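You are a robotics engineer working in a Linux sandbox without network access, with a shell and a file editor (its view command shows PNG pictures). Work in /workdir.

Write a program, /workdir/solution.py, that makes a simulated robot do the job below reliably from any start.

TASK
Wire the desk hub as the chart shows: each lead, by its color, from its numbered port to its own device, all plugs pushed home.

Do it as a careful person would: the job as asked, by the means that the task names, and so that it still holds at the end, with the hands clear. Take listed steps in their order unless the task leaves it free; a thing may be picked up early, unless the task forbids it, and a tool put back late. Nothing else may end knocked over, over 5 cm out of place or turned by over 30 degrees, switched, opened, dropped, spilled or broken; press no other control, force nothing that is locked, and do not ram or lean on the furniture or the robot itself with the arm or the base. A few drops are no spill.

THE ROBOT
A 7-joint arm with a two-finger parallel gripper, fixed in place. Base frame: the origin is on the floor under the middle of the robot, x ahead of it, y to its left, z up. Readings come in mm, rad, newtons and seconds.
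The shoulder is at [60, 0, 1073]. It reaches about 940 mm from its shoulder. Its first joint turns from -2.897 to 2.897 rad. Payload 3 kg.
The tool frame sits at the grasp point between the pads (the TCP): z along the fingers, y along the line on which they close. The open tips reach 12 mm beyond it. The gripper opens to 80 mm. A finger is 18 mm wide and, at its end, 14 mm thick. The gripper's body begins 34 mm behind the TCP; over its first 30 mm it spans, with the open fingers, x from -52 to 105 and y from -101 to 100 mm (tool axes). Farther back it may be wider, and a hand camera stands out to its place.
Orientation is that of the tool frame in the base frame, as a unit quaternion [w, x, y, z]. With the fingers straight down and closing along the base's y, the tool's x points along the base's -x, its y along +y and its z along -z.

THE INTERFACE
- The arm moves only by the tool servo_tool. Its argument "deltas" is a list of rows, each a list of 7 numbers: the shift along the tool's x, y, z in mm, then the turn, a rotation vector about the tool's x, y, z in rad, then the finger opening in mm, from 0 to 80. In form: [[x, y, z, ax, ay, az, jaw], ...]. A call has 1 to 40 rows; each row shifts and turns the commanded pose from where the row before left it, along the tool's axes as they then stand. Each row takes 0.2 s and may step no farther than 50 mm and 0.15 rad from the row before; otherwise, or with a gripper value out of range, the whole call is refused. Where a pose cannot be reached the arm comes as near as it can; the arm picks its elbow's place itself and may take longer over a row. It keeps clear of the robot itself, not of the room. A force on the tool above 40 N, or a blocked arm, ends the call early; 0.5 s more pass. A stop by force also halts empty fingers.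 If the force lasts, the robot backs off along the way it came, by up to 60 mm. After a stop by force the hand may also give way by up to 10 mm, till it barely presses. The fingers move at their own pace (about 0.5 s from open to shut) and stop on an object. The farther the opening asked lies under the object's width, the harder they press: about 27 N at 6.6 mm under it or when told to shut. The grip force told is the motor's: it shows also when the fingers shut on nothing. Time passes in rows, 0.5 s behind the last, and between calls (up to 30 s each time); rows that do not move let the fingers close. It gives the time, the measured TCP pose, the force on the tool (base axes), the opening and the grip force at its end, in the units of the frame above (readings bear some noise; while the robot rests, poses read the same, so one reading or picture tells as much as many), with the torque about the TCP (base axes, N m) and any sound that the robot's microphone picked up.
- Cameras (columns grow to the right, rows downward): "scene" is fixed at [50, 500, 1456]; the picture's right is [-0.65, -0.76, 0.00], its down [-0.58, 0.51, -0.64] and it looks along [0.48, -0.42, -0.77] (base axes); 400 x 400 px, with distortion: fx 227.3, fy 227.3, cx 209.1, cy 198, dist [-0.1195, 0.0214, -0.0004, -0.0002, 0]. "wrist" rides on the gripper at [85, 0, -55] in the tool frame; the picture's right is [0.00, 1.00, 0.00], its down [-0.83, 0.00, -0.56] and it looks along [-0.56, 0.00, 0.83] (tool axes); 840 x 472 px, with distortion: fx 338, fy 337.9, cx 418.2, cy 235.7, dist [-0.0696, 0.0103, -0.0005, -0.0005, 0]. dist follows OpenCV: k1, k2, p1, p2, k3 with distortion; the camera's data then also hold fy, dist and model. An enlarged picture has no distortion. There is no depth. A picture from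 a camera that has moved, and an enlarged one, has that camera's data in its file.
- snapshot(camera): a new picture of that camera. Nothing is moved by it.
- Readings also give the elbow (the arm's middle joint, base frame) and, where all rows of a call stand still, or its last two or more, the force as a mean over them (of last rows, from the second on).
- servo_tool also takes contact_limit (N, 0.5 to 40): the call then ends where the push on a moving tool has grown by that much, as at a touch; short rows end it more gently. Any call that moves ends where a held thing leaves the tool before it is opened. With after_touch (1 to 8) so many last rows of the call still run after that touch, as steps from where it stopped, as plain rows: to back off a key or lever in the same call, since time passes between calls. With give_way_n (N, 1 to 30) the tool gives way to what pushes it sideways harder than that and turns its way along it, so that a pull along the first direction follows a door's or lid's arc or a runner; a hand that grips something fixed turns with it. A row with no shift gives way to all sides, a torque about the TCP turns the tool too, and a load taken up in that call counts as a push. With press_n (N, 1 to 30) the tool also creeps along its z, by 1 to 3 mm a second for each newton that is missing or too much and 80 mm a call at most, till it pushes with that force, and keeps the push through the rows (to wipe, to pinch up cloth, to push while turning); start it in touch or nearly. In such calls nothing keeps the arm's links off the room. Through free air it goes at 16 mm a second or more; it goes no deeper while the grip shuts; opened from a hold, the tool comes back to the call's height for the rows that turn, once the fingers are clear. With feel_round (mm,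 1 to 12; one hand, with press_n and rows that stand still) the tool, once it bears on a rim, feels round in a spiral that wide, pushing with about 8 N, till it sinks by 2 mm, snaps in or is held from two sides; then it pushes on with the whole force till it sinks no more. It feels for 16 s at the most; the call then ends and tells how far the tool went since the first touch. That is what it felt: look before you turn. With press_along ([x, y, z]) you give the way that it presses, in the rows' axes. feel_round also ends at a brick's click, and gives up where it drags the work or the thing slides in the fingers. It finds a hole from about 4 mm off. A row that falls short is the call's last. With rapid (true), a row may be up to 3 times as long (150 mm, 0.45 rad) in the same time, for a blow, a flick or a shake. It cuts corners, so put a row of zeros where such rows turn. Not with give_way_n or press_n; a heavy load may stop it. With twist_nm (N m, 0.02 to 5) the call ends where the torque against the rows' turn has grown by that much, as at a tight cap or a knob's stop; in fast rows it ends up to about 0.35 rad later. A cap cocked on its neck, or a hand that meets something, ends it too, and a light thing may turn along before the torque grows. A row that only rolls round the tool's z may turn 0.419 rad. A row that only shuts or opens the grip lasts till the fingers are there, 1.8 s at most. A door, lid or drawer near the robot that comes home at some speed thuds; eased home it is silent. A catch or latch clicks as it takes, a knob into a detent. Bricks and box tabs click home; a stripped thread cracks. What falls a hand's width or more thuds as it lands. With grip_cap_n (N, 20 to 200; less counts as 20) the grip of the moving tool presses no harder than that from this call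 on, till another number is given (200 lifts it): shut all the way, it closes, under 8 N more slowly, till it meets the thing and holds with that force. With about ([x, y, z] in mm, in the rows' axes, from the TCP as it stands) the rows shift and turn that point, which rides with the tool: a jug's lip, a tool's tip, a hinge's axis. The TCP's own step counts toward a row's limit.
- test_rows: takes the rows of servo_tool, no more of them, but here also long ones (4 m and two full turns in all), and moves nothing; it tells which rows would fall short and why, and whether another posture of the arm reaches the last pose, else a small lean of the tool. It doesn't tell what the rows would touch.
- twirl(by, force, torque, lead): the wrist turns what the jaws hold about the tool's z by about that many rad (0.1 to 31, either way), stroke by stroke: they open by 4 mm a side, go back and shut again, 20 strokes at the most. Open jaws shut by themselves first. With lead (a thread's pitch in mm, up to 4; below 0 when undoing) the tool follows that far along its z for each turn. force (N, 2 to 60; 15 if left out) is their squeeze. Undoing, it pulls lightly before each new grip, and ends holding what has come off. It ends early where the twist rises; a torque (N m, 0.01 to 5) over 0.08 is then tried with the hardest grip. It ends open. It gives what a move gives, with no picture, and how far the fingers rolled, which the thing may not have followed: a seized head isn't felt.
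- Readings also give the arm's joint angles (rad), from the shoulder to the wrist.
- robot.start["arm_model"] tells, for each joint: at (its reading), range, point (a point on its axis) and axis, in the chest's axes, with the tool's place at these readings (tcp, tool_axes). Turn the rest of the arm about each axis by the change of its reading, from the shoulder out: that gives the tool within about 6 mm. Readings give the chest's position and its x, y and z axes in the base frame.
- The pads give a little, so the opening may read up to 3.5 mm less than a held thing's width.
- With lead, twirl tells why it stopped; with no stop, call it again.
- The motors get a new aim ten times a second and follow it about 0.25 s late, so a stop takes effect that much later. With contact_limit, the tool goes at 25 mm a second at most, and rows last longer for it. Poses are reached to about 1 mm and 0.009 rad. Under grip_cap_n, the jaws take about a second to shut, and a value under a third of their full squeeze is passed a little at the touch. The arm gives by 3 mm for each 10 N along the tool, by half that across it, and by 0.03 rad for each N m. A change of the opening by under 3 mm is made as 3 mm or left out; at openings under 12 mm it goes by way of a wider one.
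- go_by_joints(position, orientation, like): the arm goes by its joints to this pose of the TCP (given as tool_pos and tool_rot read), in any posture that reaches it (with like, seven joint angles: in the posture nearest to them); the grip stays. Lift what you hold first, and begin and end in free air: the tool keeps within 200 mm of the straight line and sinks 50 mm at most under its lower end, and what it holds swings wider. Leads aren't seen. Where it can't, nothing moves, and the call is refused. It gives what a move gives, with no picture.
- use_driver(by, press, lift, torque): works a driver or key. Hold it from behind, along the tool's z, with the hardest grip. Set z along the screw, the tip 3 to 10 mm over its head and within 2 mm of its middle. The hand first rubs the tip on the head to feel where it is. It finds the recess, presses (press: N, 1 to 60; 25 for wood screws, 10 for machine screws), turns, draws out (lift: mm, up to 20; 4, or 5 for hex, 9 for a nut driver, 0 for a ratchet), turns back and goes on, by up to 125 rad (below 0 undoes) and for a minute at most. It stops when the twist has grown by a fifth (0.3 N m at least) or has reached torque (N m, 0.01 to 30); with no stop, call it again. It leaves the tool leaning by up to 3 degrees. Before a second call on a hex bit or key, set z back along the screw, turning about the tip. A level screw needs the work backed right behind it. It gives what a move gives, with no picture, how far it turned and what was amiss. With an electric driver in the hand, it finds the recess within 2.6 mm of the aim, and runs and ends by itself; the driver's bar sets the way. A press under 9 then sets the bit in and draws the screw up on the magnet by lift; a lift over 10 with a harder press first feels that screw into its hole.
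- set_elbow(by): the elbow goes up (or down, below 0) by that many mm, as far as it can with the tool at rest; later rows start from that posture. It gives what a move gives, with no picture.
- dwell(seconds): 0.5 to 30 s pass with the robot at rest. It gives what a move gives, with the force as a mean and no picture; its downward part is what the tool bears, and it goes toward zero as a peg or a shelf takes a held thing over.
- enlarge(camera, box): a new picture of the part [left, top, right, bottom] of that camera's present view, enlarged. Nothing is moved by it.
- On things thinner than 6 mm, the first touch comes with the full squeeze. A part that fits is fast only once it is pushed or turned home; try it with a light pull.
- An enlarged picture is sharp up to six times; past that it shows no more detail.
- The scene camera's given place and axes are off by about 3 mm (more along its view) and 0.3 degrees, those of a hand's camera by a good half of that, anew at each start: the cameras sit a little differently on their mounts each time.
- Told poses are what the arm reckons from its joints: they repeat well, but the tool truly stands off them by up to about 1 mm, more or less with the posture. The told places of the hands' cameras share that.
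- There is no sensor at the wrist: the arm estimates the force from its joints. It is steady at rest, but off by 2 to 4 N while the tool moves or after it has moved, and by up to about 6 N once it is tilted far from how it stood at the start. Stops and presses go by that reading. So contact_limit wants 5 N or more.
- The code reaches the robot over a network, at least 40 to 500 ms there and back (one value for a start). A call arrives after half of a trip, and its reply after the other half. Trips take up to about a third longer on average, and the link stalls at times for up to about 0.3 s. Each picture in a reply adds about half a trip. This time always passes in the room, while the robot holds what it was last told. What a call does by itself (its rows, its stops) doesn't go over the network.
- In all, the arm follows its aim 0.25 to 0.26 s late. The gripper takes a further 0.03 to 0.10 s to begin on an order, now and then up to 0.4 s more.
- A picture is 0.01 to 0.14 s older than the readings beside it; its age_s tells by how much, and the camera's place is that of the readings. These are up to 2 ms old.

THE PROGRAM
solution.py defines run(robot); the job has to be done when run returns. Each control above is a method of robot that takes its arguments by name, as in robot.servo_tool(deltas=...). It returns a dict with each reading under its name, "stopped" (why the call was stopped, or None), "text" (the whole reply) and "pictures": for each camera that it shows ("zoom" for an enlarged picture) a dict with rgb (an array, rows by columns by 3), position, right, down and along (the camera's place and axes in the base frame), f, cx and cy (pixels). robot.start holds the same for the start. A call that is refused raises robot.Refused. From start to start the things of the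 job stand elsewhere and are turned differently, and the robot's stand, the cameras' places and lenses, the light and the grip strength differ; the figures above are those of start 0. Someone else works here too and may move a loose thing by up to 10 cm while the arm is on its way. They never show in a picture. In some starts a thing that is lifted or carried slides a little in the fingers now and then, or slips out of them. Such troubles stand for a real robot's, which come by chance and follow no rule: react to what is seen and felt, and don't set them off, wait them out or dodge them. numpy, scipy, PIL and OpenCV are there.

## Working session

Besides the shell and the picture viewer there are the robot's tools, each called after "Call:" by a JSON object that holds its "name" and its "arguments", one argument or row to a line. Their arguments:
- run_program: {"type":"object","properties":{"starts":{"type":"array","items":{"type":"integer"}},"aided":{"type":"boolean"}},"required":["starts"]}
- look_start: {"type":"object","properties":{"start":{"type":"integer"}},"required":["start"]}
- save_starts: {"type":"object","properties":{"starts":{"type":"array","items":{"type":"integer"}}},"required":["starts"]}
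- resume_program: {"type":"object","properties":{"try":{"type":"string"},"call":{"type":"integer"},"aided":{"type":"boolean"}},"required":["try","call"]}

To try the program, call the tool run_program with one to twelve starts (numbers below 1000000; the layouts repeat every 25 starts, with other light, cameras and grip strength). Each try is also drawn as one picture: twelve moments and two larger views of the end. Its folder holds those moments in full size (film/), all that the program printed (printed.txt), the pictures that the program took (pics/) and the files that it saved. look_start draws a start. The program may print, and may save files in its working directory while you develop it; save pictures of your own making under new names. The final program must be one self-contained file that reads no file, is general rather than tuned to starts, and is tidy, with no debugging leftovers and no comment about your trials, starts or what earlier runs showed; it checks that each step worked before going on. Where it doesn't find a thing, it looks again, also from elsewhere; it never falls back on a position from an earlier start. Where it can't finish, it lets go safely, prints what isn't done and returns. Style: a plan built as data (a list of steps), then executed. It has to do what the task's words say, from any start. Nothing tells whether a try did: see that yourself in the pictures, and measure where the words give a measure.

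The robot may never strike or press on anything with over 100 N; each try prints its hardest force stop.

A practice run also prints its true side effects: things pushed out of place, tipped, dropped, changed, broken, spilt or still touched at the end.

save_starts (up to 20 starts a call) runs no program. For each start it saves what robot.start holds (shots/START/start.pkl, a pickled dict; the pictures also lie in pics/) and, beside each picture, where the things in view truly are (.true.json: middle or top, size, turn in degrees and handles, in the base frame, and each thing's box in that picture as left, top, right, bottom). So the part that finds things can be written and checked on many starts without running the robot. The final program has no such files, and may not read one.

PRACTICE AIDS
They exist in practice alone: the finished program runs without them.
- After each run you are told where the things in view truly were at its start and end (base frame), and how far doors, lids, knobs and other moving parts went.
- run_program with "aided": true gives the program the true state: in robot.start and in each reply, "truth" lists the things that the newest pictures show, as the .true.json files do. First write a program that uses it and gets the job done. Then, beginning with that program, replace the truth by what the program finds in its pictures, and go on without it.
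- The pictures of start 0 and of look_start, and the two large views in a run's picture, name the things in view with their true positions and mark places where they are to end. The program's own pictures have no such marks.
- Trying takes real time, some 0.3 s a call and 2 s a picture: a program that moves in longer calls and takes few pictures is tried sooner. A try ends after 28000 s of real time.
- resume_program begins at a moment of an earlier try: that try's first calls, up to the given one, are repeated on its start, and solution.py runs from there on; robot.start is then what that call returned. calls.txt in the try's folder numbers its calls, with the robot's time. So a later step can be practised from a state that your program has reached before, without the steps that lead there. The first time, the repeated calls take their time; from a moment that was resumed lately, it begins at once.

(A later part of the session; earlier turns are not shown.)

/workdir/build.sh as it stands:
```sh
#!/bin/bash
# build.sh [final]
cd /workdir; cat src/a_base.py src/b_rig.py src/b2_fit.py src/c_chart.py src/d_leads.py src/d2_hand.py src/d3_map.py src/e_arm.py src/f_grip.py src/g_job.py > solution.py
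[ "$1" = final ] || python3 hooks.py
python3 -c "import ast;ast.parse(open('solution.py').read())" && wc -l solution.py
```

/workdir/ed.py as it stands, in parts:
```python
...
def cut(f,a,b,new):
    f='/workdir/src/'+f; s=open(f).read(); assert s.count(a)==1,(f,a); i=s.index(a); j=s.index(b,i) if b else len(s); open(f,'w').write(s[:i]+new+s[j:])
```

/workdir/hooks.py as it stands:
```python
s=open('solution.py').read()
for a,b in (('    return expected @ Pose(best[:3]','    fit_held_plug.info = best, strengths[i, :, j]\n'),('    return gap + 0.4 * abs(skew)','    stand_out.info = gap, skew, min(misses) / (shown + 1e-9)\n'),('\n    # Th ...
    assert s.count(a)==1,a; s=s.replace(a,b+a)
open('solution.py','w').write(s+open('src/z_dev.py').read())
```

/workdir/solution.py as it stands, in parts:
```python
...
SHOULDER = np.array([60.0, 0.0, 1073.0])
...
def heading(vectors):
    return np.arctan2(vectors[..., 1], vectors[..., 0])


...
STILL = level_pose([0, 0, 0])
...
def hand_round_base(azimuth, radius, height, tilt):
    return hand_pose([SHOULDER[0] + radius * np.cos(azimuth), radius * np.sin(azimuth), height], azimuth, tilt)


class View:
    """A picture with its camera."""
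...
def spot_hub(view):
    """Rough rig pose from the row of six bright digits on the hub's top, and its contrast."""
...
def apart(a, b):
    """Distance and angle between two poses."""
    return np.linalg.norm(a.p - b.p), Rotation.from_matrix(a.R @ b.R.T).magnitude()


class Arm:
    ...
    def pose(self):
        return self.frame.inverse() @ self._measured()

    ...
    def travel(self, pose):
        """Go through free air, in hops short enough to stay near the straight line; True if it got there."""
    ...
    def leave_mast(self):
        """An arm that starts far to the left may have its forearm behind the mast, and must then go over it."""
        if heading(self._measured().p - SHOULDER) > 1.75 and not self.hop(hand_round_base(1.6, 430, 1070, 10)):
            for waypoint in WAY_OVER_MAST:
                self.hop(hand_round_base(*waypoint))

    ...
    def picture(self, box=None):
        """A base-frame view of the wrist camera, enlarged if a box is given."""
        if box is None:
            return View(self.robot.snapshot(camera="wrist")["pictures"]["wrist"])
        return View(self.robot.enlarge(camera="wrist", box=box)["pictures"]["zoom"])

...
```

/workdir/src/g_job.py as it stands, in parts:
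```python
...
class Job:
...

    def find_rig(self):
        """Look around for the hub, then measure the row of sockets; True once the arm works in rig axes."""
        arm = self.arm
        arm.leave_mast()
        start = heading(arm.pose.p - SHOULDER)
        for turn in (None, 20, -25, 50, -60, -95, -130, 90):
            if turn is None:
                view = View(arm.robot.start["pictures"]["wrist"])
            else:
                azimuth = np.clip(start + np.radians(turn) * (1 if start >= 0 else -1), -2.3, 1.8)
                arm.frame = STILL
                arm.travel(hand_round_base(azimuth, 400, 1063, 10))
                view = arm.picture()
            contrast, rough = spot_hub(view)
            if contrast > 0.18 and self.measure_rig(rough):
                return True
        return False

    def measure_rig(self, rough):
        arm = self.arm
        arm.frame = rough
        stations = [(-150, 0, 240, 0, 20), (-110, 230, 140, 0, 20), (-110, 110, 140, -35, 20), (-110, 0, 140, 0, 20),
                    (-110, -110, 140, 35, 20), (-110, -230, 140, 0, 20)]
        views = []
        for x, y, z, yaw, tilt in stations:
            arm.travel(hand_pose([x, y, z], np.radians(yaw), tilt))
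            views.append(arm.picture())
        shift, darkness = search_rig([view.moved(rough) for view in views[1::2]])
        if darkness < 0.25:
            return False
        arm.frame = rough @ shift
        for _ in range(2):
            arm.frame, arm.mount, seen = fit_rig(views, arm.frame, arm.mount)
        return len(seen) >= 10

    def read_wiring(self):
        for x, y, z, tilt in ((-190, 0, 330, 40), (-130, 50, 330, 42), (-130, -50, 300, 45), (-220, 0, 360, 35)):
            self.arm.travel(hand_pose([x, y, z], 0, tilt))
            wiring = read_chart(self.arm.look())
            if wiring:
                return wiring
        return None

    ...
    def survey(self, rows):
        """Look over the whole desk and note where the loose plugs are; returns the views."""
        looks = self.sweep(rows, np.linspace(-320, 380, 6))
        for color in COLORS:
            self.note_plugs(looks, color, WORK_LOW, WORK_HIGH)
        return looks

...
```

```bash
cd /workdir; cut -c1-200 runs/040_start63/log.txt; python3 pv.py 040_start63 2 0.8 24 26 28 30
```

```text
  < #0 spot_hub  -> [0.03 [ 484.6 -511.4  740. ]@-38] 
  < #3 spot_hub  -> [0.17 [ 307.5 -535.2  740. ]@-45] 
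  < #6 spot_hub  -> [0.02 [ 557.  -423.5  740. ]@-15] 
  < #10 spot_hub  -> [0.02 [ 194.3 -684.2  740. ]@-24] 
      REFUSED go_by_joints it found no way there; nothing moved
  < #14 spot_hub  -> [0.00 [ 776.  -134.5  740. ]@-75] 
  < #17 spot_hub  -> [0.03 [246.5 488.2 740. ]@-21] 
  < #20 spot_hub  -> [0.05 [206.8 469.5 740. ]@112] 
      REFUSED go_by_joints it found no way there; nothing moved
      REFUSED go_by_joints it found no way there; nothing moved
      #22 t29 servo p[  21.6  181.6 1064.4] F[ 1.5  0.8 -0.4] w80.1    
      #23 t30 servo p[  19.8  178.8 1065.6] F[ 1.8  0.8 -0.3] w80.1    
      #24 t30 servo p[  18.   176.2 1066.7] F[ 1.8  2.  -0.5] w80.1    
  < #27 spot_hub  -> [0.07 [-390.6 -364.7  740. ]@-96] 
  < #27 find_rig  -> False 
cpu 1.4559642689999999 sounds {}
```

View /workdir/view/a.png

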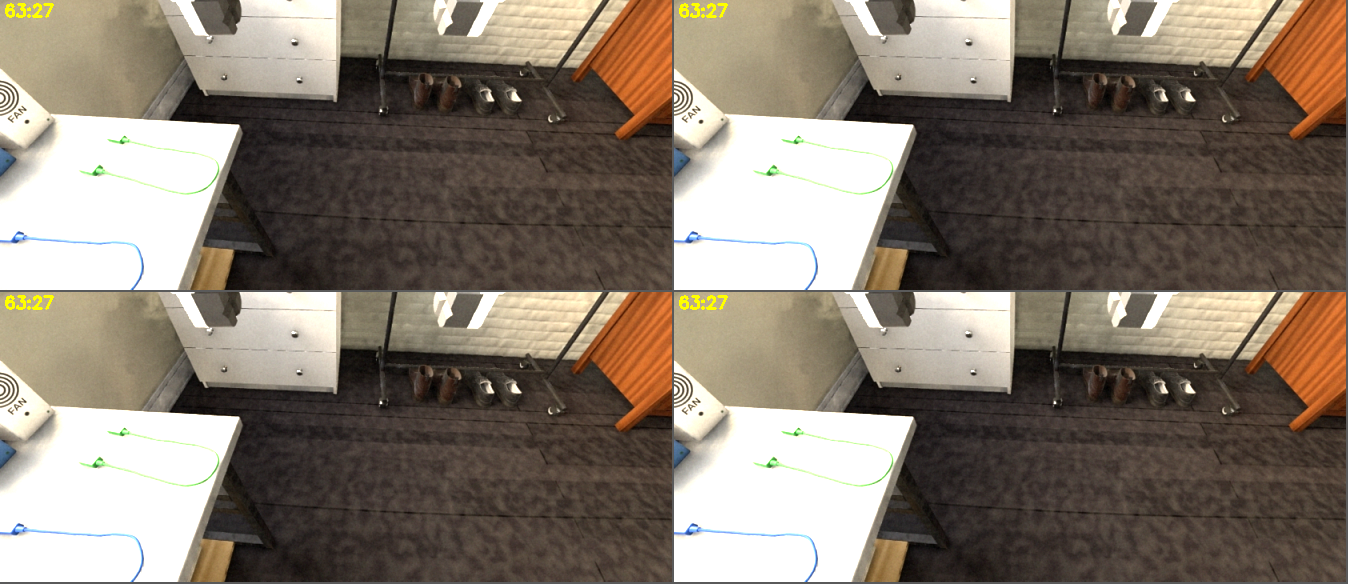

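```bash
cd /workdir && python3 - <<'EOF'
import glob,re
ok=[];no=[]
for f in sorted(glob.glob('runs/*/log.txt')):
    L=open(f).read().split('\n')[:60]
    for i,l in enumerate(L):
        if m:=re.search(r'#(\d+) spot_hub  -> \[(\S+)',l):
            nxt=next((x for x in L[i+1:] if 'spot_hub' in x or 'measure_rig' in x),'')
            (ok if 'measure_rig  -> True' in nxt else no).append((float(m[2]),f[5:-8].split('start')[1],int(m[1])))
print(sorted(set(ok))[:25]); print(sorted(set(no))[::-1][:25])
print(sorted({re.search(r'search_rig  -> .* (\S+)\]',l)[1] for f in glob.glob('runs/*/log.txt') for l in open(f) if 'search_rig' in l}))
EOF
python3 - <<'EOF'
import cv2,glob,numpy as np
f=sorted(glob.glob('/workdir/runs/040_start63/pics/*wrist.png')); print(f[:4])
cv2.imwrite('/workdir/view/a.png',np.hstack([cv2.imread(x)[::-1,::-1] for x in f[:2]]))
EOF
```

```text
[(0.2, '72', 2), (0.24, '11', 0), (0.24, '34', 3), (0.24, '42', 1), (0.24, '8', 3), (0.25, '69', 0), (0.25, '8', 3), (0.25, '9', 2), (0.26, '0', 5), (0.26, '14', 0), (0.26, '39', 0), (0.26, '58', 3), (0.26, '6', 2), (0.26, '62', 22), (0.26, '64', 0), (0.26, '67', 8), (0.26, '8', 3), (0.27, '0', 5), (0.27, '24', 0), (0.27, '49', 0), (0.27, '56', 1), (0.27, '6', 2), (0.27, '68', 0), (0.27, '71', 5), (0.28, '0', 5)]
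[(0.24, '62', 0), (0.22, '10', 21), (0.2, '44', 0), (0.17, '65', 0), (0.17, '63', 3), (0.13, '35', 0), (0.12, '10', 10), (0.09, '0', 0), (0.08, '71', 2), (0.07, '63', 27), (0.07, '50', 2), (0.06, '72', 0), (0.06, '71', 0), (0.06, '10', 14), (0.06, '0', 2), (0.05, '63', 20), (0.05, '53', 0), (0.05, '17', 0), (0.04, '6', 0), (0.04, '59', 0), (0.04, '57', 1), (0.04, '52', 0), (0.04, '0', 2), (0.03, '70', 0), (0.03, '7', 0)]
['0.02', '0.07', '0.26', '0.27', '0.29', '0.39', '0.40']
['/workdir/runs/040_start63/pics/000_wrist.png', '/workdir/runs/040_start63/pics/003_wrist.png', '/workdir/runs/040_start63/pics/007_wrist.png', '/workdir/runs/040_start63/pics/011_wrist.png']
```

View /workdir/view/a.png

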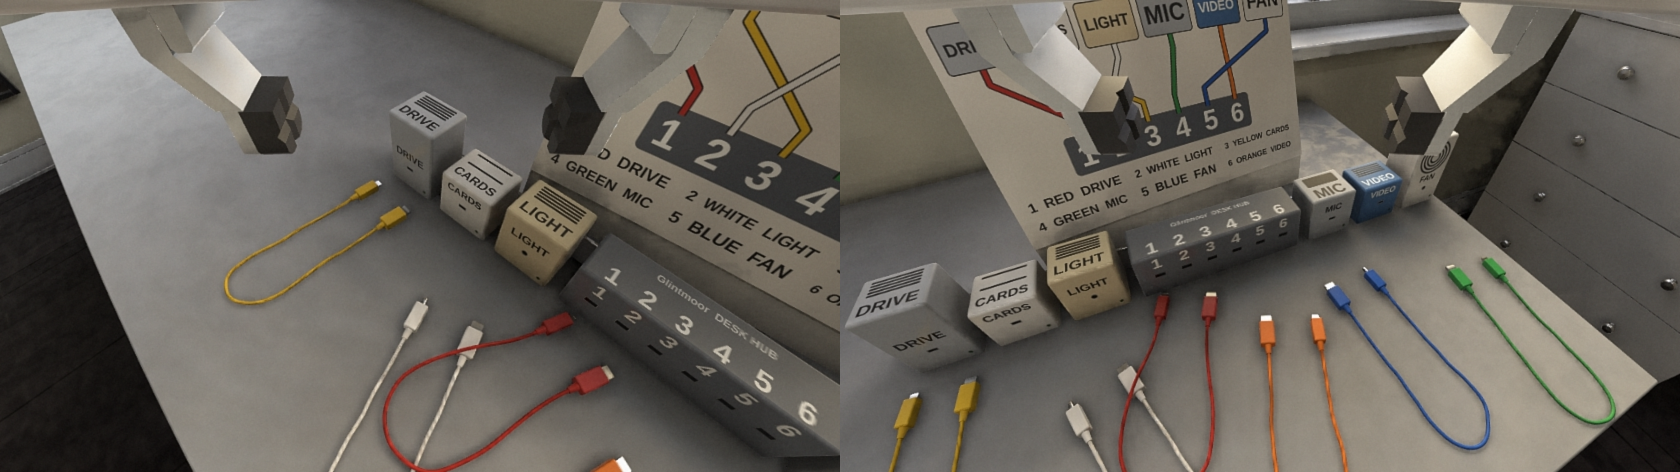

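```bash
cd /workdir && for s in 040_start62 040_start65; do grep "spot_hub\|  rig \|search_rig" runs/$s/log.txt | cut -c1-100; done; grep -h "spot_hub\|  rig " runs/*_start44/log.txt | head -4 | cut -c1-100
cat > /tmp/e.py <<'EOF'
import sys; sys.path.insert(0,'/workdir')
from ed import *
cut('g_job.py','    def find_rig(self):','    def measure_rig','''    def find_rig(self):
        """Look around until two views agree on the hub's place, then measure it; True once the arm works in rig axes."""
        self.arm.leave_mast()
        start = heading(self.arm.pose.p - SHOULDER)
        stations = [(start + np.copysign(1, start) * turn, 400) for turn in np.radians([20, -25, 50, -60, -95, -130, 90])]
        view, sightings = View(self.arm.robot.start["pictures"]["wrist"]), []
        while True:
            contrast, rough = spot_hub(view)
            if contrast > 0.06:
                if any(np.less(apart(rough, earlier), (15, 0.1)).all() for earlier in sightings):
                    if self.measure_rig(rough):
                        return True
                elif contrast > 0.1 and len(sightings) < 8:
                    facing = heading(rough.p - SHOULDER)
                    stations[:0] = [(facing + 0.15, 430), (facing - 0.15, 370)]
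                sightings.append(rough)
            if not stations:
                return False
            view = self.look_around(*stations.pop(0))

    def look_around(self, azimuth, radius):
        """A base-frame view from high up, which the hand reaches along an arc round the robot."""
        arm, azimuth = self.arm, np.clip(azimuth, -2.3, 1.8)
        arm.frame = STILL
        start = heading(arm.pose.p - SHOULDER)
        for passing in np.linspace(start, azimuth, int(abs(azimuth - start) / 0.6) + 2)[1:]:
            arm.travel(hand_round_base(passing, radius, 1063, 10))
        return arm.picture()

''')
EOF
python3 /tmp/e.py
cat > x7.py <<'EOF'
def run(robot):
    job = Job(robot)
    found = job.find_rig()
    wiring = found and job.read_wiring()
    if wiring:
        job.survey([-255])
    print(found, wiring and ''.join(c[0] + p.name[-1] + d.name[0] for c, (p, d) in wiring.items()), len(job.plugs))
EOF
./build.sh final; cat x7.py >> solution.py; python3 hooks.py; grep -h "  rig " runs/*/log.txt | awk '{$1="";print}' | sed 's/mount.*//' | tr -d '[]' | awk '{printf "%d %d %s\n",$1/10,$2/10,$4}' | sort | uniq -c | sort -k1 -n -r | head -30
```

```text
  < #0 spot_hub  -> [0.24 [643.8 372.7 740. ]@48] 
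  < #14 search_rig  -> [[-7. 11.  0.]@1 0.02] 
  rig [643.8 372.7 740. ]@48 mount [0. 0. 0.]
  < #19 spot_hub  -> [0.01 [-234.   560.4  740. ]@108] 
  < #22 spot_hub  -> [0.26 [681.3 384.5 740. ]@44] 
  < #36 search_rig  -> [[ 1. -2.  0.]@1 0.40] 
  rig [682.8 386.1 740. ]@45 mount [1.7 0.3 0.6]
  < #0 spot_hub  -> [0.17 [665.5 366.7 740. ]@50] 
  < #2 spot_hub  -> [0.31 [684.5 386.3 740. ]@46] 
  < #16 search_rig  -> [[1. 0. 0.]@-2 0.40] 
  rig [683.9 384.5 740.2]@45 mount [-0.2 -0.5 -0.1]
  < #0 spot_hub  -> [0.20 [627.7 330.  740. ]@45] 
  rig [627.7 330.  740. ]@45 mount [0. 0. 0.]
  < #16 spot_hub  -> [0.28 [645.2 347.5 740. ]@45] 
  rig [647.1 349.6 740. ]@45 mount [1.6 0.3 0.7]
1756 solution.py
     13 26 65 
     12 64 35 
     11 68 38 
      9 68 31 
      6 25 65 
      5 61 45 
      5 61 31 
      5 30 65 
      5 27 -57 
      3 64 27 
      3 60 24 
      2 61 38 
      2 31 65 @90
      2 31 -54 
      2 26 60 @90
      2 26 60 
      1 68 38 @45
      1 64 37 @48
      1 64 34 @45
      1 64 34 
      1 64 28 
      1 62 33 @45
      1 60 -16 @-0
      1 60 -15 
      1 36 60 @90
      1 36 60 
      1 35 60 
      1 31 65 
      1 30 65 @90
      1 26 65 @90
```

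Call:
{"name": "run_program", "arguments": {
  "starts": [63,62,44,35,10,72,65,88,113,74,75,83],
  "aided": true
}}

```text
start 63: the program ran to its end; ended at 43 s after 36 calls; force stops 0; side effects: none; picture: runs/041_start63/film.png
truly, at the start (base frame, mm): red lead middle [293.0, -356.0, 745.0]; red wide plug middle [308.0, -476.0, 745.0], turned -160.0 degrees; red small plug middle [364.0, -454.0, 745.0], turned -160.0 degrees; yellow lead middle [449.0, -167.0, 742.0]; yellow wide plug middle [501.0, -279.0, 745.0], turned -141.0 degrees; yellow small plug middle [547.0, -241.0, 745.0], turned -141.0 degrees; white lead middle [251.0, -281.0, 742.0]; white wide plug middle [345.0, -363.0, 745.0], turned -117.0 degrees; white small plug middle [372.0, -309.0, 745.0], turned -117.0 degrees; green lead middle [-87.0, -558.0, 742.0]; green wide plug middle [10.0, -634.0, 745.0], turned -142.0 degrees; green small plug middle [-38.0, -670.0, 745.0], turned -142.0 degrees; orange lead middle [153.0, -371.0, 742.0]; orange wide plug middle [229.0, -468.0, 745.0], turned -156.0 degrees; orange small plug middle [174.0, -491.0, 745.0], turned -156.0 degrees; blue lead middle [52.0, -489.0, 742.0]
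truly, at the end (base frame, mm): red lead middle [293.0, -356.0, 745.0]; red wide plug middle [308.0, -476.0, 745.0], turned -160.0 degrees; red small plug middle [364.0, -454.0, 745.0], turned -160.0 degrees; yellow lead middle [449.0, -167.0, 742.0]; yellow wide plug middle [501.0, -279.0, 745.0], turned -141.0 degrees; yellow small plug middle [547.0, -241.0, 745.0], turned -141.0 degrees; white lead middle [251.0, -281.0, 742.0]; white wide plug middle [345.0, -363.0, 745.0], turned -117.0 degrees; white small plug middle [372.0, -309.0, 745.0], turned -117.0 degrees; green lead middle [-87.0, -558.0, 742.0]; green wide plug middle [10.0, -634.0, 745.0], turned -142.0 degrees; green small plug middle [-38.0, -670.0, 745.0], turned -142.0 degrees; orange lead middle [153.0, -371.0, 742.0]; orange wide plug middle [229.0, -468.0, 745.0], turned -156.0 degrees; orange small plug middle [174.0, -491.0, 745.0], turned -156.0 degrees; blue lead middle [52.0, -489.0, 742.0]
True r1Do6Vy3Cg4Mb5Fw2L 12

start 62: the program ran to its end; ended at 45 s after 33 calls; force stops 0; side effects: none; picture: runs/041_start62/film.png
truly, at the start (base frame, mm): red lead middle [551.0, 293.0, 742.0]; red wide plug middle [649.0, 367.0, 745.0], turned -40.0 degrees; red small plug middle [602.0, 405.0, 745.0], turned -38.0 degrees; yellow lead middle [315.0, 495.0, 742.0]; yellow wide plug middle [416.0, 566.0, 745.0], turned -41.0 degrees; yellow small plug middle [370.0, 604.0, 745.0], turned -41.0 degrees; white lead middle [381.0, 286.0, 742.0]; white wide plug middle [486.0, 352.0, 745.0], turned -44.0 degrees; white small plug middle [443.0, 393.0, 745.0], turned -44.0 degrees; green lead middle [753.0, 30.0, 742.0]; green wide plug middle [804.0, 143.0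, 745.0], turned -40.0 degrees; green small plug middle [850.0, 104.0, 745.0], turned -40.0 degrees; orange lead middle [541.0, 203.0, 744.0]; orange wide plug middle [610.0, 302.0, 747.0], turned -54.0 degrees; orange small plug middle [654.0, 259.0, 745.0], turned -50.0 degrees; blue lead middle [674.0, 82.0, 742.0]
truly, at the end (base frame, mm): red lead middle [551.0, 293.0, 742.0]; red wide plug middle [649.0, 367.0, 745.0], turned -40.0 degrees; red small plug middle [602.0, 405.0, 745.0], turned -38.0 degrees; yellow lead middle [315.0, 495.0, 742.0]; yellow wide plug middle [416.0, 566.0, 745.0], turned -41.0 degrees; yellow small plug middle [370.0, 604.0, 745.0], turned -41.0 degrees; white lead middle [381.0, 286.0, 742.0]; white wide plug middle [486.0, 352.0, 745.0], turned -44.0 degrees; white small plug middle [443.0, 393.0, 745.0], turned -44.0 degrees; green lead middle [753.0, 30.0, 742.0]; orange lead middle [541.0, 203.0, 744.0]; orange wide plug middle [610.0, 302.0, 747.0], turned -54.0 degrees; orange small plug middle [654.0, 259.0, 745.0], turned -50.0 degrees; blue lead middle [674.0, 82.0, 742.0]
True r1Do6Vy3Cg4Mb5Fw2L 12

start 44: the program ran to its end; ended at 39 s after 33 calls; force stops 0; side effects: none; picture: runs/041_start44/film.png
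truly, at the start (base frame, mm): red lead middle [474.0, 314.0, 742.0]; red wide plug middle [593.0, 346.0, 745.0], turned -60.0 degrees; red small plug middle [563.0, 397.0, 745.0], turned -60.0 degrees; yellow lead middle [264.0, 467.0, 742.0]; yellow wide plug middle [386.0, 488.0, 745.0], turned -66.0 degrees; yellow small plug middle [361.0, 542.0, 745.0], turned -66.0 degrees; white lead middle [410.0, 285.0, 743.0]; white wide plug middle [524.0, 322.0, 746.0], turned -46.0 degrees; white small plug middle [492.0, 386.0, 745.0], turned -54.0 degrees; green lead middle [612.0, -16.0, 743.0]; green wide plug middle [658.0, 98.0, 746.0], turned -34.0 degrees; green small plug middle [705.0, 64.0, 745.0], turned -36.0 degrees; orange lead middle [615.0, 163.0, 742.0]; orange wide plug middle [641.0, 284.0, 745.0], turned -25.0 degrees; orange small plug middle [694.0, 257.0, 745.0], turned -26.0 degrees; blue lead middle [682.0, 108.0, 742.0]
truly, at the end (base frame, mm): red lead middle [474.0, 314.0, 742.0]; red wide plug middle [593.0, 346.0, 745.0], turned -60.0 degrees; red small plug middle [563.0, 397.0, 745.0], turned -60.0 degrees; yellow lead middle [264.0, 467.0, 742.0]; yellow wide plug middle [386.0, 488.0, 745.0], turned -66.0 degrees; yellow small plug middle [361.0, 542.0, 745.0], turned -66.0 degrees; white lead middle [410.0, 285.0, 743.0]; white wide plug middle [524.0, 322.0, 746.0], turned -46.0 degrees; white small plug middle [492.0, 386.0, 745.0], turned -54.0 degrees; green lead middle [612.0, -16.0, 743.0]; green wide plug middle [658.0, 98.0, 746.0], turned -34.0 degrees; green small plug middle [705.0, 64.0, 745.0], turned -36.0 degrees; orange lead middle [615.0, 163.0, 742.0]; orange wide plug middle [641.0, 284.0, 745.0], turned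 -25.0 degrees; orange small plug middle [694.0, 257.0, 745.0], turned -26.0 degrees; blue lead middle [682.0, 108.0, 742.0]
True r1Do6Vy3Cg4Mb5Fw2L 12

start 35: the program ran to its end; ended at 51 s after 38 calls; force stops 0; side effects: none; picture: runs/041_start35/film.png
truly, at the start (base frame, mm): red lead middle [189.0, 396.0, 742.0]; red wide plug middle [243.0, 506.0, 745.0], turned -12.0 degrees; red small plug middle [185.0, 518.0, 745.0], turned -12.0 degrees; yellow lead middle [-18.0, 469.0, 742.0]; yellow wide plug middle [9.0, 590.0, 745.0], turned 1.0 degrees; yellow small plug middle [-51.0, 587.0, 745.0], turned 1.0 degrees; white lead middle [66.0, 494.0, 742.0]; white wide plug middle [123.0, 604.0, 745.0], turned -13.0 degrees; white small plug middle [65.0, 618.0, 745.0], turned -13.0 degrees; green lead middle [544.0, 439.0, 742.0]; green wide plug middle [519.0, 559.0, 745.0], turned -2.0 degrees; green small plug middle [579.0, 556.0, 745.0], turned -2.0 degrees; orange lead middle [267.0, 496.0, 742.0]; orange wide plug middle [249.0, 622.0, 745.0], turned -34.0 degrees; orange small plug middle [298.0, 588.0, 745.0], turned -34.0 degrees; blue lead middle [483.0, 502.0, 742.0]
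truly, at the end (base frame, mm): red lead middle [189.0, 396.0, 742.0]; red wide plug middle [243.0, 506.0, 745.0], turned -12.0 degrees; red small plug middle [185.0, 518.0, 745.0], turned -12.0 degrees; yellow lead middle [-18.0, 469.0, 742.0]; yellow wide plug middle [9.0, 590.0, 745.0], turned 1.0 degrees; yellow small plug middle [-51.0, 587.0, 745.0], turned 1.0 degrees; white lead middle [66.0, 494.0, 742.0]; white wide plug middle [123.0, 604.0, 745.0], turned -13.0 degrees; white small plug middle [65.0, 618.0, 745.0], turned -13.0 degrees; green lead middle [544.0, 439.0, 742.0]; green wide plug middle [519.0, 559.0, 745.0], turned -2.0 degrees; green small plug middle [579.0, 556.0, 745.0], turned -2.0 degrees; orange lead middle [267.0, 496.0, 742.0]; orange wide plug middle [249.0, 622.0, 745.0], turned -34.0 degrees; orange small plug middle [298.0, 588.0, 745.0], turned -34.0 degrees; blue lead middle [483.0, 502.0, 742.0]
True r1Do6Vy3Cg4Mb5Fw2L 12

start 10: the program ran to its end; ended at 77 s after 43 calls; force stops 0; side effects: none; picture: runs/041_start10/film.png
truly, at the start (base frame, mm): red lead middle [189.0, 395.0, 742.0]; red wide plug middle [244.0, 506.0, 745.0], turned -12.0 degrees; red small plug middle [185.0, 518.0, 745.0], turned -12.0 degrees; yellow lead middle [-18.0, 469.0, 742.0]; yellow wide plug middle [9.0, 590.0, 745.0], turned 1.0 degrees; yellow small plug middle [-50.0, 587.0, 745.0], turned 1.0 degrees; white lead middle [67.0, 494.0, 742.0]; white wide plug middle [123.0, 604.0, 745.0], turned -13.0 degrees; white small plug middle [65.0, 618.0, 745.0], turned -13.0 degrees; green lead middle [544.0, 438.0, 742.0]; green wide plug middle [519.0, 559.0, 745.0], turned -2.0 degrees; green small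 plug middle [579.0, 555.0, 745.0], turned -2.0 degrees; orange lead middle [267.0, 496.0, 742.0]; orange wide plug middle [250.0, 622.0, 745.0], turned -34.0 degrees; orange small plug middle [299.0, 588.0, 745.0], turned -34.0 degrees; blue lead middle [483.0, 502.0, 742.0]
truly, at the end (base frame, mm): red lead middle [189.0, 395.0, 742.0]; red wide plug middle [244.0, 506.0, 745.0], turned -12.0 degrees; red small plug middle [185.0, 518.0, 745.0], turned -12.0 degrees; yellow lead middle [-18.0, 469.0, 742.0]; yellow wide plug middle [9.0, 590.0, 745.0], turned 1.0 degrees; yellow small plug middle [-50.0, 587.0, 745.0], turned 1.0 degrees; white lead middle [67.0, 494.0, 742.0]; white wide plug middle [123.0, 604.0, 745.0], turned -13.0 degrees; white small plug middle [65.0, 618.0, 745.0], turned -13.0 degrees; green lead middle [544.0, 438.0, 742.0]; green wide plug middle [519.0, 559.0, 745.0], turned -2.0 degrees; green small plug middle [579.0, 555.0, 745.0], turned -2.0 degrees; orange lead middle [267.0, 496.0, 742.0]; orange wide plug middle [250.0, 622.0, 745.0], turned -34.0 degrees; orange small plug middle [299.0, 588.0, 745.0], turned -34.0 degrees; blue lead middle [483.0, 502.0, 742.0]
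True r1Do6Vy3Cg4Mb5Fw2L 12

start 72: the program ran to its end; ended at 38 s after 33 calls; force stops 0; side effects: none; picture: runs/041_start72/film.png
truly, at the start (base frame, mm): red lead middle [557.0, 264.0, 742.0]; red wide plug middle [634.0, 361.0, 745.0], turned -24.0 degrees; red small plug middle [578.0, 385.0, 745.0], turned -24.0 degrees; yellow lead middle [264.0, 378.0, 742.0]; yellow wide plug middle [374.0, 433.0, 745.0], turned -49.0 degrees; yellow small plug middle [334.0, 477.0, 745.0], turned -49.0 degrees; white lead middle [406.0, 386.0, 742.0]; white wide plug middle [503.0, 462.0, 745.0], turned -38.0 degrees; white small plug middle [456.0, 499.0, 745.0], turned -38.0 degrees; green lead middle [737.0, 126.0, 743.0]; green wide plug middle [838.0, 197.0, 745.0], turned -77.0 degrees; green small plug middle [851.0, 138.0, 745.0], turned -77.0 degrees; orange lead middle [658.0, 200.0, 742.0]; orange wide plug middle [695.0, 316.0, 745.0], turned -28.0 degrees; orange small plug middle [747.0, 286.0, 745.0], turned -29.0 degrees; blue lead middle [664.0, 54.0, 742.0]
truly, at the end (base frame, mm): red lead middle [557.0, 264.0, 742.0]; red wide plug middle [634.0, 361.0, 745.0], turned -24.0 degrees; red small plug middle [578.0, 385.0, 745.0], turned -24.0 degrees; yellow lead middle [264.0, 378.0, 742.0]; yellow wide plug middle [374.0, 433.0, 745.0], turned -49.0 degrees; yellow small plug middle [334.0, 477.0, 745.0], turned -49.0 degrees; white lead middle [406.0, 386.0, 742.0]; white wide plug middle [503.0, 462.0, 745.0], turned -38.0 degrees; white small plug middle [456.0, 499.0, 745.0], turned -38.0 degrees; green lead middle [737.0, 126.0, 743.0]; orange lead middle [658.0, 200.0, 742.0]; orange wide plug middle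 [695.0, 316.0, 745.0], turned -28.0 degrees; orange small plug middle [747.0, 286.0, 745.0], turned -29.0 degrees; blue lead middle [664.0, 54.0, 742.0]
True r1Do6Vy3Cg4Mb5Fw2L 12

start 65: the program ran to its end; ended at 37 s after 33 calls; force stops 0; side effects: none; picture: runs/041_start65/film.png
truly, at the start (base frame, mm): red lead middle [457.0, 340.0, 747.0]; red wide plug middle [578.0, 333.0, 745.0], turned -79.0 degrees; red small plug middle [564.0, 392.0, 745.0], turned -79.0 degrees; yellow lead middle [295.0, 432.0, 742.0]; yellow wide plug middle [395.0, 504.0, 745.0], turned -41.0 degrees; yellow small plug middle [349.0, 542.0, 745.0], turned -41.0 degrees; white lead middle [423.0, 275.0, 742.0]; white wide plug middle [473.0, 389.0, 745.0], turned -10.0 degrees; white small plug middle [414.0, 399.0, 745.0], turned -10.0 degrees; green lead middle [754.0, -18.0, 742.0]; green wide plug middle [757.0, 105.0, 745.0], turned -15.0 degrees; green small plug middle [814.0, 88.0, 745.0], turned -15.0 degrees; orange lead middle [595.0, 244.0, 742.0]; orange wide plug middle [681.0, 333.0, 745.0], turned -58.0 degrees; orange small plug middle [712.0, 281.0, 745.0], turned -58.0 degrees; blue lead middle [664.0, 159.0, 742.0]
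truly, at the end (base frame, mm): red lead middle [457.0, 340.0, 747.0]; red wide plug middle [578.0, 333.0, 745.0], turned -79.0 degrees; red small plug middle [564.0, 392.0, 745.0], turned -79.0 degrees; yellow lead middle [295.0, 432.0, 742.0]; yellow wide plug middle [395.0, 504.0, 745.0], turned -41.0 degrees; yellow small plug middle [349.0, 542.0, 745.0], turned -41.0 degrees; white lead middle [423.0, 275.0, 742.0]; white wide plug middle [473.0, 389.0, 745.0], turned -10.0 degrees; white small plug middle [414.0, 399.0, 745.0], turned -10.0 degrees; orange lead middle [595.0, 244.0, 742.0]; orange wide plug middle [681.0, 333.0, 745.0], turned -58.0 degrees; orange small plug middle [712.0, 281.0, 745.0], turned -58.0 degrees
True r1Do6Vy3Cg4Mb5Fw2L 12

start 88: the program ran to its end; ended at 36 s after 31 calls; force stops 0; side effects: none; picture: runs/041_start88/film.png
truly, at the start (base frame, mm): red lead middle [293.0, -356.0, 745.0]; red wide plug middle [308.0, -476.0, 745.0], turned -160.0 degrees; red small plug middle [364.0, -454.0, 745.0], turned -160.0 degrees; yellow lead middle [449.0, -167.0, 742.0]; yellow wide plug middle [501.0, -279.0, 745.0], turned -141.0 degrees; yellow small plug middle [547.0, -241.0, 745.0], turned -141.0 degrees; white lead middle [251.0, -281.0, 742.0]; white wide plug middle [345.0, -363.0, 745.0], turned -117.0 degrees; white small plug middle [372.0, -309.0, 745.0], turned -117.0 degrees; green lead middle [-87.0, -558.0, 742.0]; green wide plug middle [10.0, -634.0, 745.0], turned -142.0 degrees; green small plug middle [-38.0, -670.0, 745.0], turned -142.0 degrees; orange lead middle [153.0, -371.0, 742.0]; orange wide plug middle [229.0, -468.0, 745.0], turned -156.0 degrees; orange small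 plug middle [174.0, -491.0, 745.0], turned -156.0 degrees; blue lead middle [52.0, -489.0, 742.0]
truly, at the end (base frame, mm): red lead middle [293.0, -356.0, 745.0]; red wide plug middle [308.0, -476.0, 745.0], turned -160.0 degrees; red small plug middle [364.0, -454.0, 745.0], turned -160.0 degrees; yellow lead middle [449.0, -167.0, 742.0]; yellow wide plug middle [501.0, -279.0, 745.0], turned -141.0 degrees; yellow small plug middle [547.0, -241.0, 745.0], turned -141.0 degrees; white lead middle [251.0, -281.0, 742.0]; white wide plug middle [345.0, -363.0, 745.0], turned -117.0 degrees; white small plug middle [372.0, -309.0, 745.0], turned -117.0 degrees; green lead middle [-87.0, -558.0, 742.0]; green wide plug middle [10.0, -634.0, 745.0], turned -142.0 degrees; green small plug middle [-38.0, -670.0, 745.0], turned -142.0 degrees; orange lead middle [153.0, -371.0, 742.0]; orange wide plug middle [229.0, -468.0, 745.0], turned -156.0 degrees; orange small plug middle [174.0, -491.0, 745.0], turned -156.0 degrees; blue lead middle [52.0, -489.0, 742.0]
True r1Do6Vy3Cg4Mb5Fw2L 12

start 113: the program ran to its end; ended at 52 s after 33 calls; force stops 0; side effects: none; picture: runs/041_start113/film.png
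truly, at the start (base frame, mm): red lead middle [293.0, -356.0, 745.0]; red wide plug middle [308.0, -476.0, 745.0], turned -160.0 degrees; red small plug middle [364.0, -454.0, 745.0], turned -160.0 degrees; yellow lead middle [449.0, -167.0, 742.0]; yellow wide plug middle [501.0, -279.0, 745.0], turned -141.0 degrees; yellow small plug middle [547.0, -241.0, 745.0], turned -141.0 degrees; white lead middle [251.0, -281.0, 742.0]; white wide plug middle [345.0, -363.0, 745.0], turned -117.0 degrees; white small plug middle [372.0, -309.0, 745.0], turned -117.0 degrees; green lead middle [-87.0, -558.0, 742.0]; green wide plug middle [10.0, -634.0, 745.0], turned -142.0 degrees; green small plug middle [-38.0, -670.0, 745.0], turned -142.0 degrees; orange lead middle [153.0, -371.0, 742.0]; orange wide plug middle [229.0, -468.0, 745.0], turned -156.0 degrees; orange small plug middle [174.0, -491.0, 745.0], turned -156.0 degrees; blue lead middle [52.0, -489.0, 742.0]
truly, at the end (base frame, mm): red lead middle [293.0, -356.0, 745.0]; red wide plug middle [308.0, -476.0, 745.0], turned -160.0 degrees; red small plug middle [364.0, -454.0, 745.0], turned -160.0 degrees; yellow lead middle [449.0, -167.0, 742.0]; yellow wide plug middle [501.0, -279.0, 745.0], turned -141.0 degrees; yellow small plug middle [547.0, -241.0, 745.0], turned -141.0 degrees; white lead middle [251.0, -281.0, 742.0]; white wide plug middle [345.0, -363.0, 745.0], turned -117.0 degrees; white small plug middle [372.0, -309.0, 745.0], turned -117.0 degrees; green lead middle [-87.0, -558.0, 742.0]; green wide plug middle [10.0, -634.0, 745.0], turned -142.0 degrees; green small plug middle [-38.0, -670.0, 745.0], turned -142.0 degrees; orange lead middle [153.0, -371.0, 742.0]; orange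 wide plug middle [229.0, -468.0, 745.0], turned -156.0 degrees; orange small plug middle [174.0, -491.0, 745.0], turned -156.0 degrees; blue lead middle [52.0, -489.0, 742.0]
True r1Do6Vy3Cg4Mb5Fw2L 12

start 74: the program ran to its end; ended at 38 s after 31 calls; force stops 0; side effects: none; picture: runs/041_start74/film.png
truly, at the start (base frame, mm): red lead middle [400.0, 272.0, 742.0]; red wide plug middle [515.0, 317.0, 745.0], turned -55.0 degrees; red small plug middle [479.0, 365.0, 745.0], turned -55.0 degrees; yellow lead middle [222.0, 456.0, 742.0]; yellow wide plug middle [334.0, 508.0, 745.0], turned -51.0 degrees; yellow small plug middle [296.0, 554.0, 745.0], turned -51.0 degrees; white lead middle [283.0, 325.0, 742.0]; white wide plug middle [392.0, 382.0, 745.0], turned -48.0 degrees; white small plug middle [353.0, 427.0, 745.0], turned -48.0 degrees; green lead middle [744.0, 29.0, 742.0]; green wide plug middle [745.0, 152.0, 745.0], turned -15.0 degrees; green small plug middle [803.0, 135.0, 745.0], turned -15.0 degrees; orange lead middle [503.0, 215.0, 742.0]; orange wide plug middle [590.0, 302.0, 745.0], turned -59.0 degrees; orange small plug middle [620.0, 250.0, 745.0], turned -59.0 degrees; blue lead middle [548.0, 131.0, 742.0]
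truly, at the end (base frame, mm): red lead middle [400.0, 272.0, 742.0]; red wide plug middle [515.0, 317.0, 745.0], turned -55.0 degrees; red small plug middle [479.0, 365.0, 745.0], turned -55.0 degrees; yellow lead middle [222.0, 456.0, 742.0]; yellow wide plug middle [334.0, 508.0, 745.0], turned -51.0 degrees; yellow small plug middle [296.0, 554.0, 745.0], turned -51.0 degrees; white lead middle [283.0, 325.0, 742.0]; white wide plug middle [392.0, 382.0, 745.0], turned -48.0 degrees; white small plug middle [353.0, 427.0, 745.0], turned -48.0 degrees; green lead middle [744.0, 29.0, 742.0]; green wide plug middle [745.0, 152.0, 745.0], turned -15.0 degrees; orange lead middle [503.0, 215.0, 742.0]; orange wide plug middle [590.0, 302.0, 745.0], turned -59.0 degrees; blue lead middle [548.0, 131.0, 742.0]; blue wide plug middle [644.0, 208.0, 745.0], turned -65.0 degrees; blue small plug middle [670.0, 154.0, 745.0], turned -65.0 degrees
True r1Do6Vy3Cg4Mb5Fw2L 12

start 75: the program ran to its end; ended at 36 s after 31 calls; force stops 0; side effects: none; picture: runs/041_start75/film.png
truly, at the start (base frame, mm): red lead middle [448.0, 278.0, 743.0]; red wide plug middle [567.0, 308.0, 745.0], turned -63.0 degrees; red small plug middle [538.0, 361.0, 745.0], turned -63.0 degrees; yellow lead middle [272.0, 464.0, 742.0]; yellow wide plug middle [396.0, 464.0, 745.0], turned -76.0 degrees; yellow small plug middle [380.0, 522.0, 745.0], turned -76.0 degrees; white lead middle [370.0, 258.0, 743.0]; white wide plug middle [459.0, 344.0, 746.0], turned -32.0 degrees; white small plug middle [408.0, 376.0, 745.0], turned -32.0 degrees; green lead middle [700.0, 22.0, 742.0]; green wide plug middle [800.0, 102.0, 745.0], turned -81.0 degrees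; orange lead middle [615.0, 176.0, 742.0]; orange wide plug middle [647.0, 295.0, 745.0], turned -29.0 degrees; orange small plug middle [699.0, 265.0, 745.0], turned -29.0 degrees; blue lead middle [616.0, 36.0, 742.0]; blue wide plug middle [680.0, 142.0, 745.0], turned -45.0 degrees
truly, at the end (base frame, mm): red lead middle [448.0, 278.0, 743.0]; red wide plug middle [567.0, 308.0, 745.0], turned -63.0 degrees; red small plug middle [538.0, 361.0, 745.0], turned -63.0 degrees; yellow lead middle [272.0, 464.0, 742.0]; yellow wide plug middle [396.0, 464.0, 745.0], turned -76.0 degrees; yellow small plug middle [380.0, 522.0, 745.0], turned -76.0 degrees; white lead middle [370.0, 258.0, 743.0]; white wide plug middle [459.0, 344.0, 746.0], turned -32.0 degrees; white small plug middle [408.0, 376.0, 745.0], turned -32.0 degrees; green lead middle [700.0, 22.0, 742.0]; green wide plug middle [800.0, 102.0, 745.0], turned -81.0 degrees; orange lead middle [615.0, 176.0, 742.0]; orange wide plug middle [647.0, 295.0, 745.0], turned -29.0 degrees; orange small plug middle [699.0, 265.0, 745.0], turned -29.0 degrees; blue lead middle [616.0, 36.0, 742.0]
True r1Do6Vy3Cg4Mb5Fw2L 12

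start 83: the program ran to its end; ended at 39 s after 32 calls; force stops 0; side effects: none; picture: runs/041_start83/film.png
truly, at the start (base frame, mm): red lead middle [205.0, -377.0, 744.0]; red wide plug middle [250.0, -484.0, 745.0], turned -149.0 degrees; red small plug middle [301.0, -452.0, 745.0], turned -149.0 degrees; yellow lead middle [417.0, -214.0, 742.0]; yellow wide plug middle [455.0, -332.0, 745.0], turned -148.0 degrees; yellow small plug middle [505.0, -299.0, 745.0], turned -148.0 degrees; white lead middle [110.0, -354.0, 742.0]; white wide plug middle [212.0, -424.0, 745.0], turned -111.0 degrees; white small plug middle [233.0, -368.0, 745.0], turned -111.0 degrees; orange lead middle [161.0, -473.0, 742.0]; orange wide plug middle [252.0, -562.0, 745.0], turned -158.0 degrees; orange small plug middle [196.0, -583.0, 745.0], turned -158.0 degrees; blue lead middle [56.0, -591.0, 744.0]; blue wide plug middle [175.0, -627.0, 745.0], turned -121.0 degrees; blue small plug middle [144.0, -678.0, 745.0], turned -121.0 degrees; wiring chart middle [437.0, -672.0, 912.0], turned -129.0 degrees
truly, at the end (base frame, mm): red lead middle [205.0, -377.0, 744.0]; red wide plug middle [250.0, -484.0, 745.0], turned -149.0 degrees; red small plug middle [301.0, -452.0, 745.0], turned -149.0 degrees; yellow lead middle [417.0, -214.0, 742.0]; yellow wide plug middle [455.0, -332.0, 745.0], turned -148.0 degrees; yellow small plug middle [505.0, -299.0, 745.0], turned -148.0 degrees; white lead middle [110.0, -354.0, 742.0]; white wide plug middle [212.0, -424.0, 745.0], turned -111.0 degrees; white small plug middle [233.0, -368.0, 745.0], turned -111.0 degrees; orange lead middle [161.0, -473.0, 742.0]; orange wide plug middle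 [252.0, -562.0, 745.0], turned -158.0 degrees; orange small plug middle [196.0, -583.0, 745.0], turned -158.0 degrees; blue lead middle [56.0, -591.0, 744.0]; blue wide plug middle [175.0, -627.0, 745.0], turned -121.0 degrees
True r1Do6Vy3Cg4Mb5Fw2L 12
```

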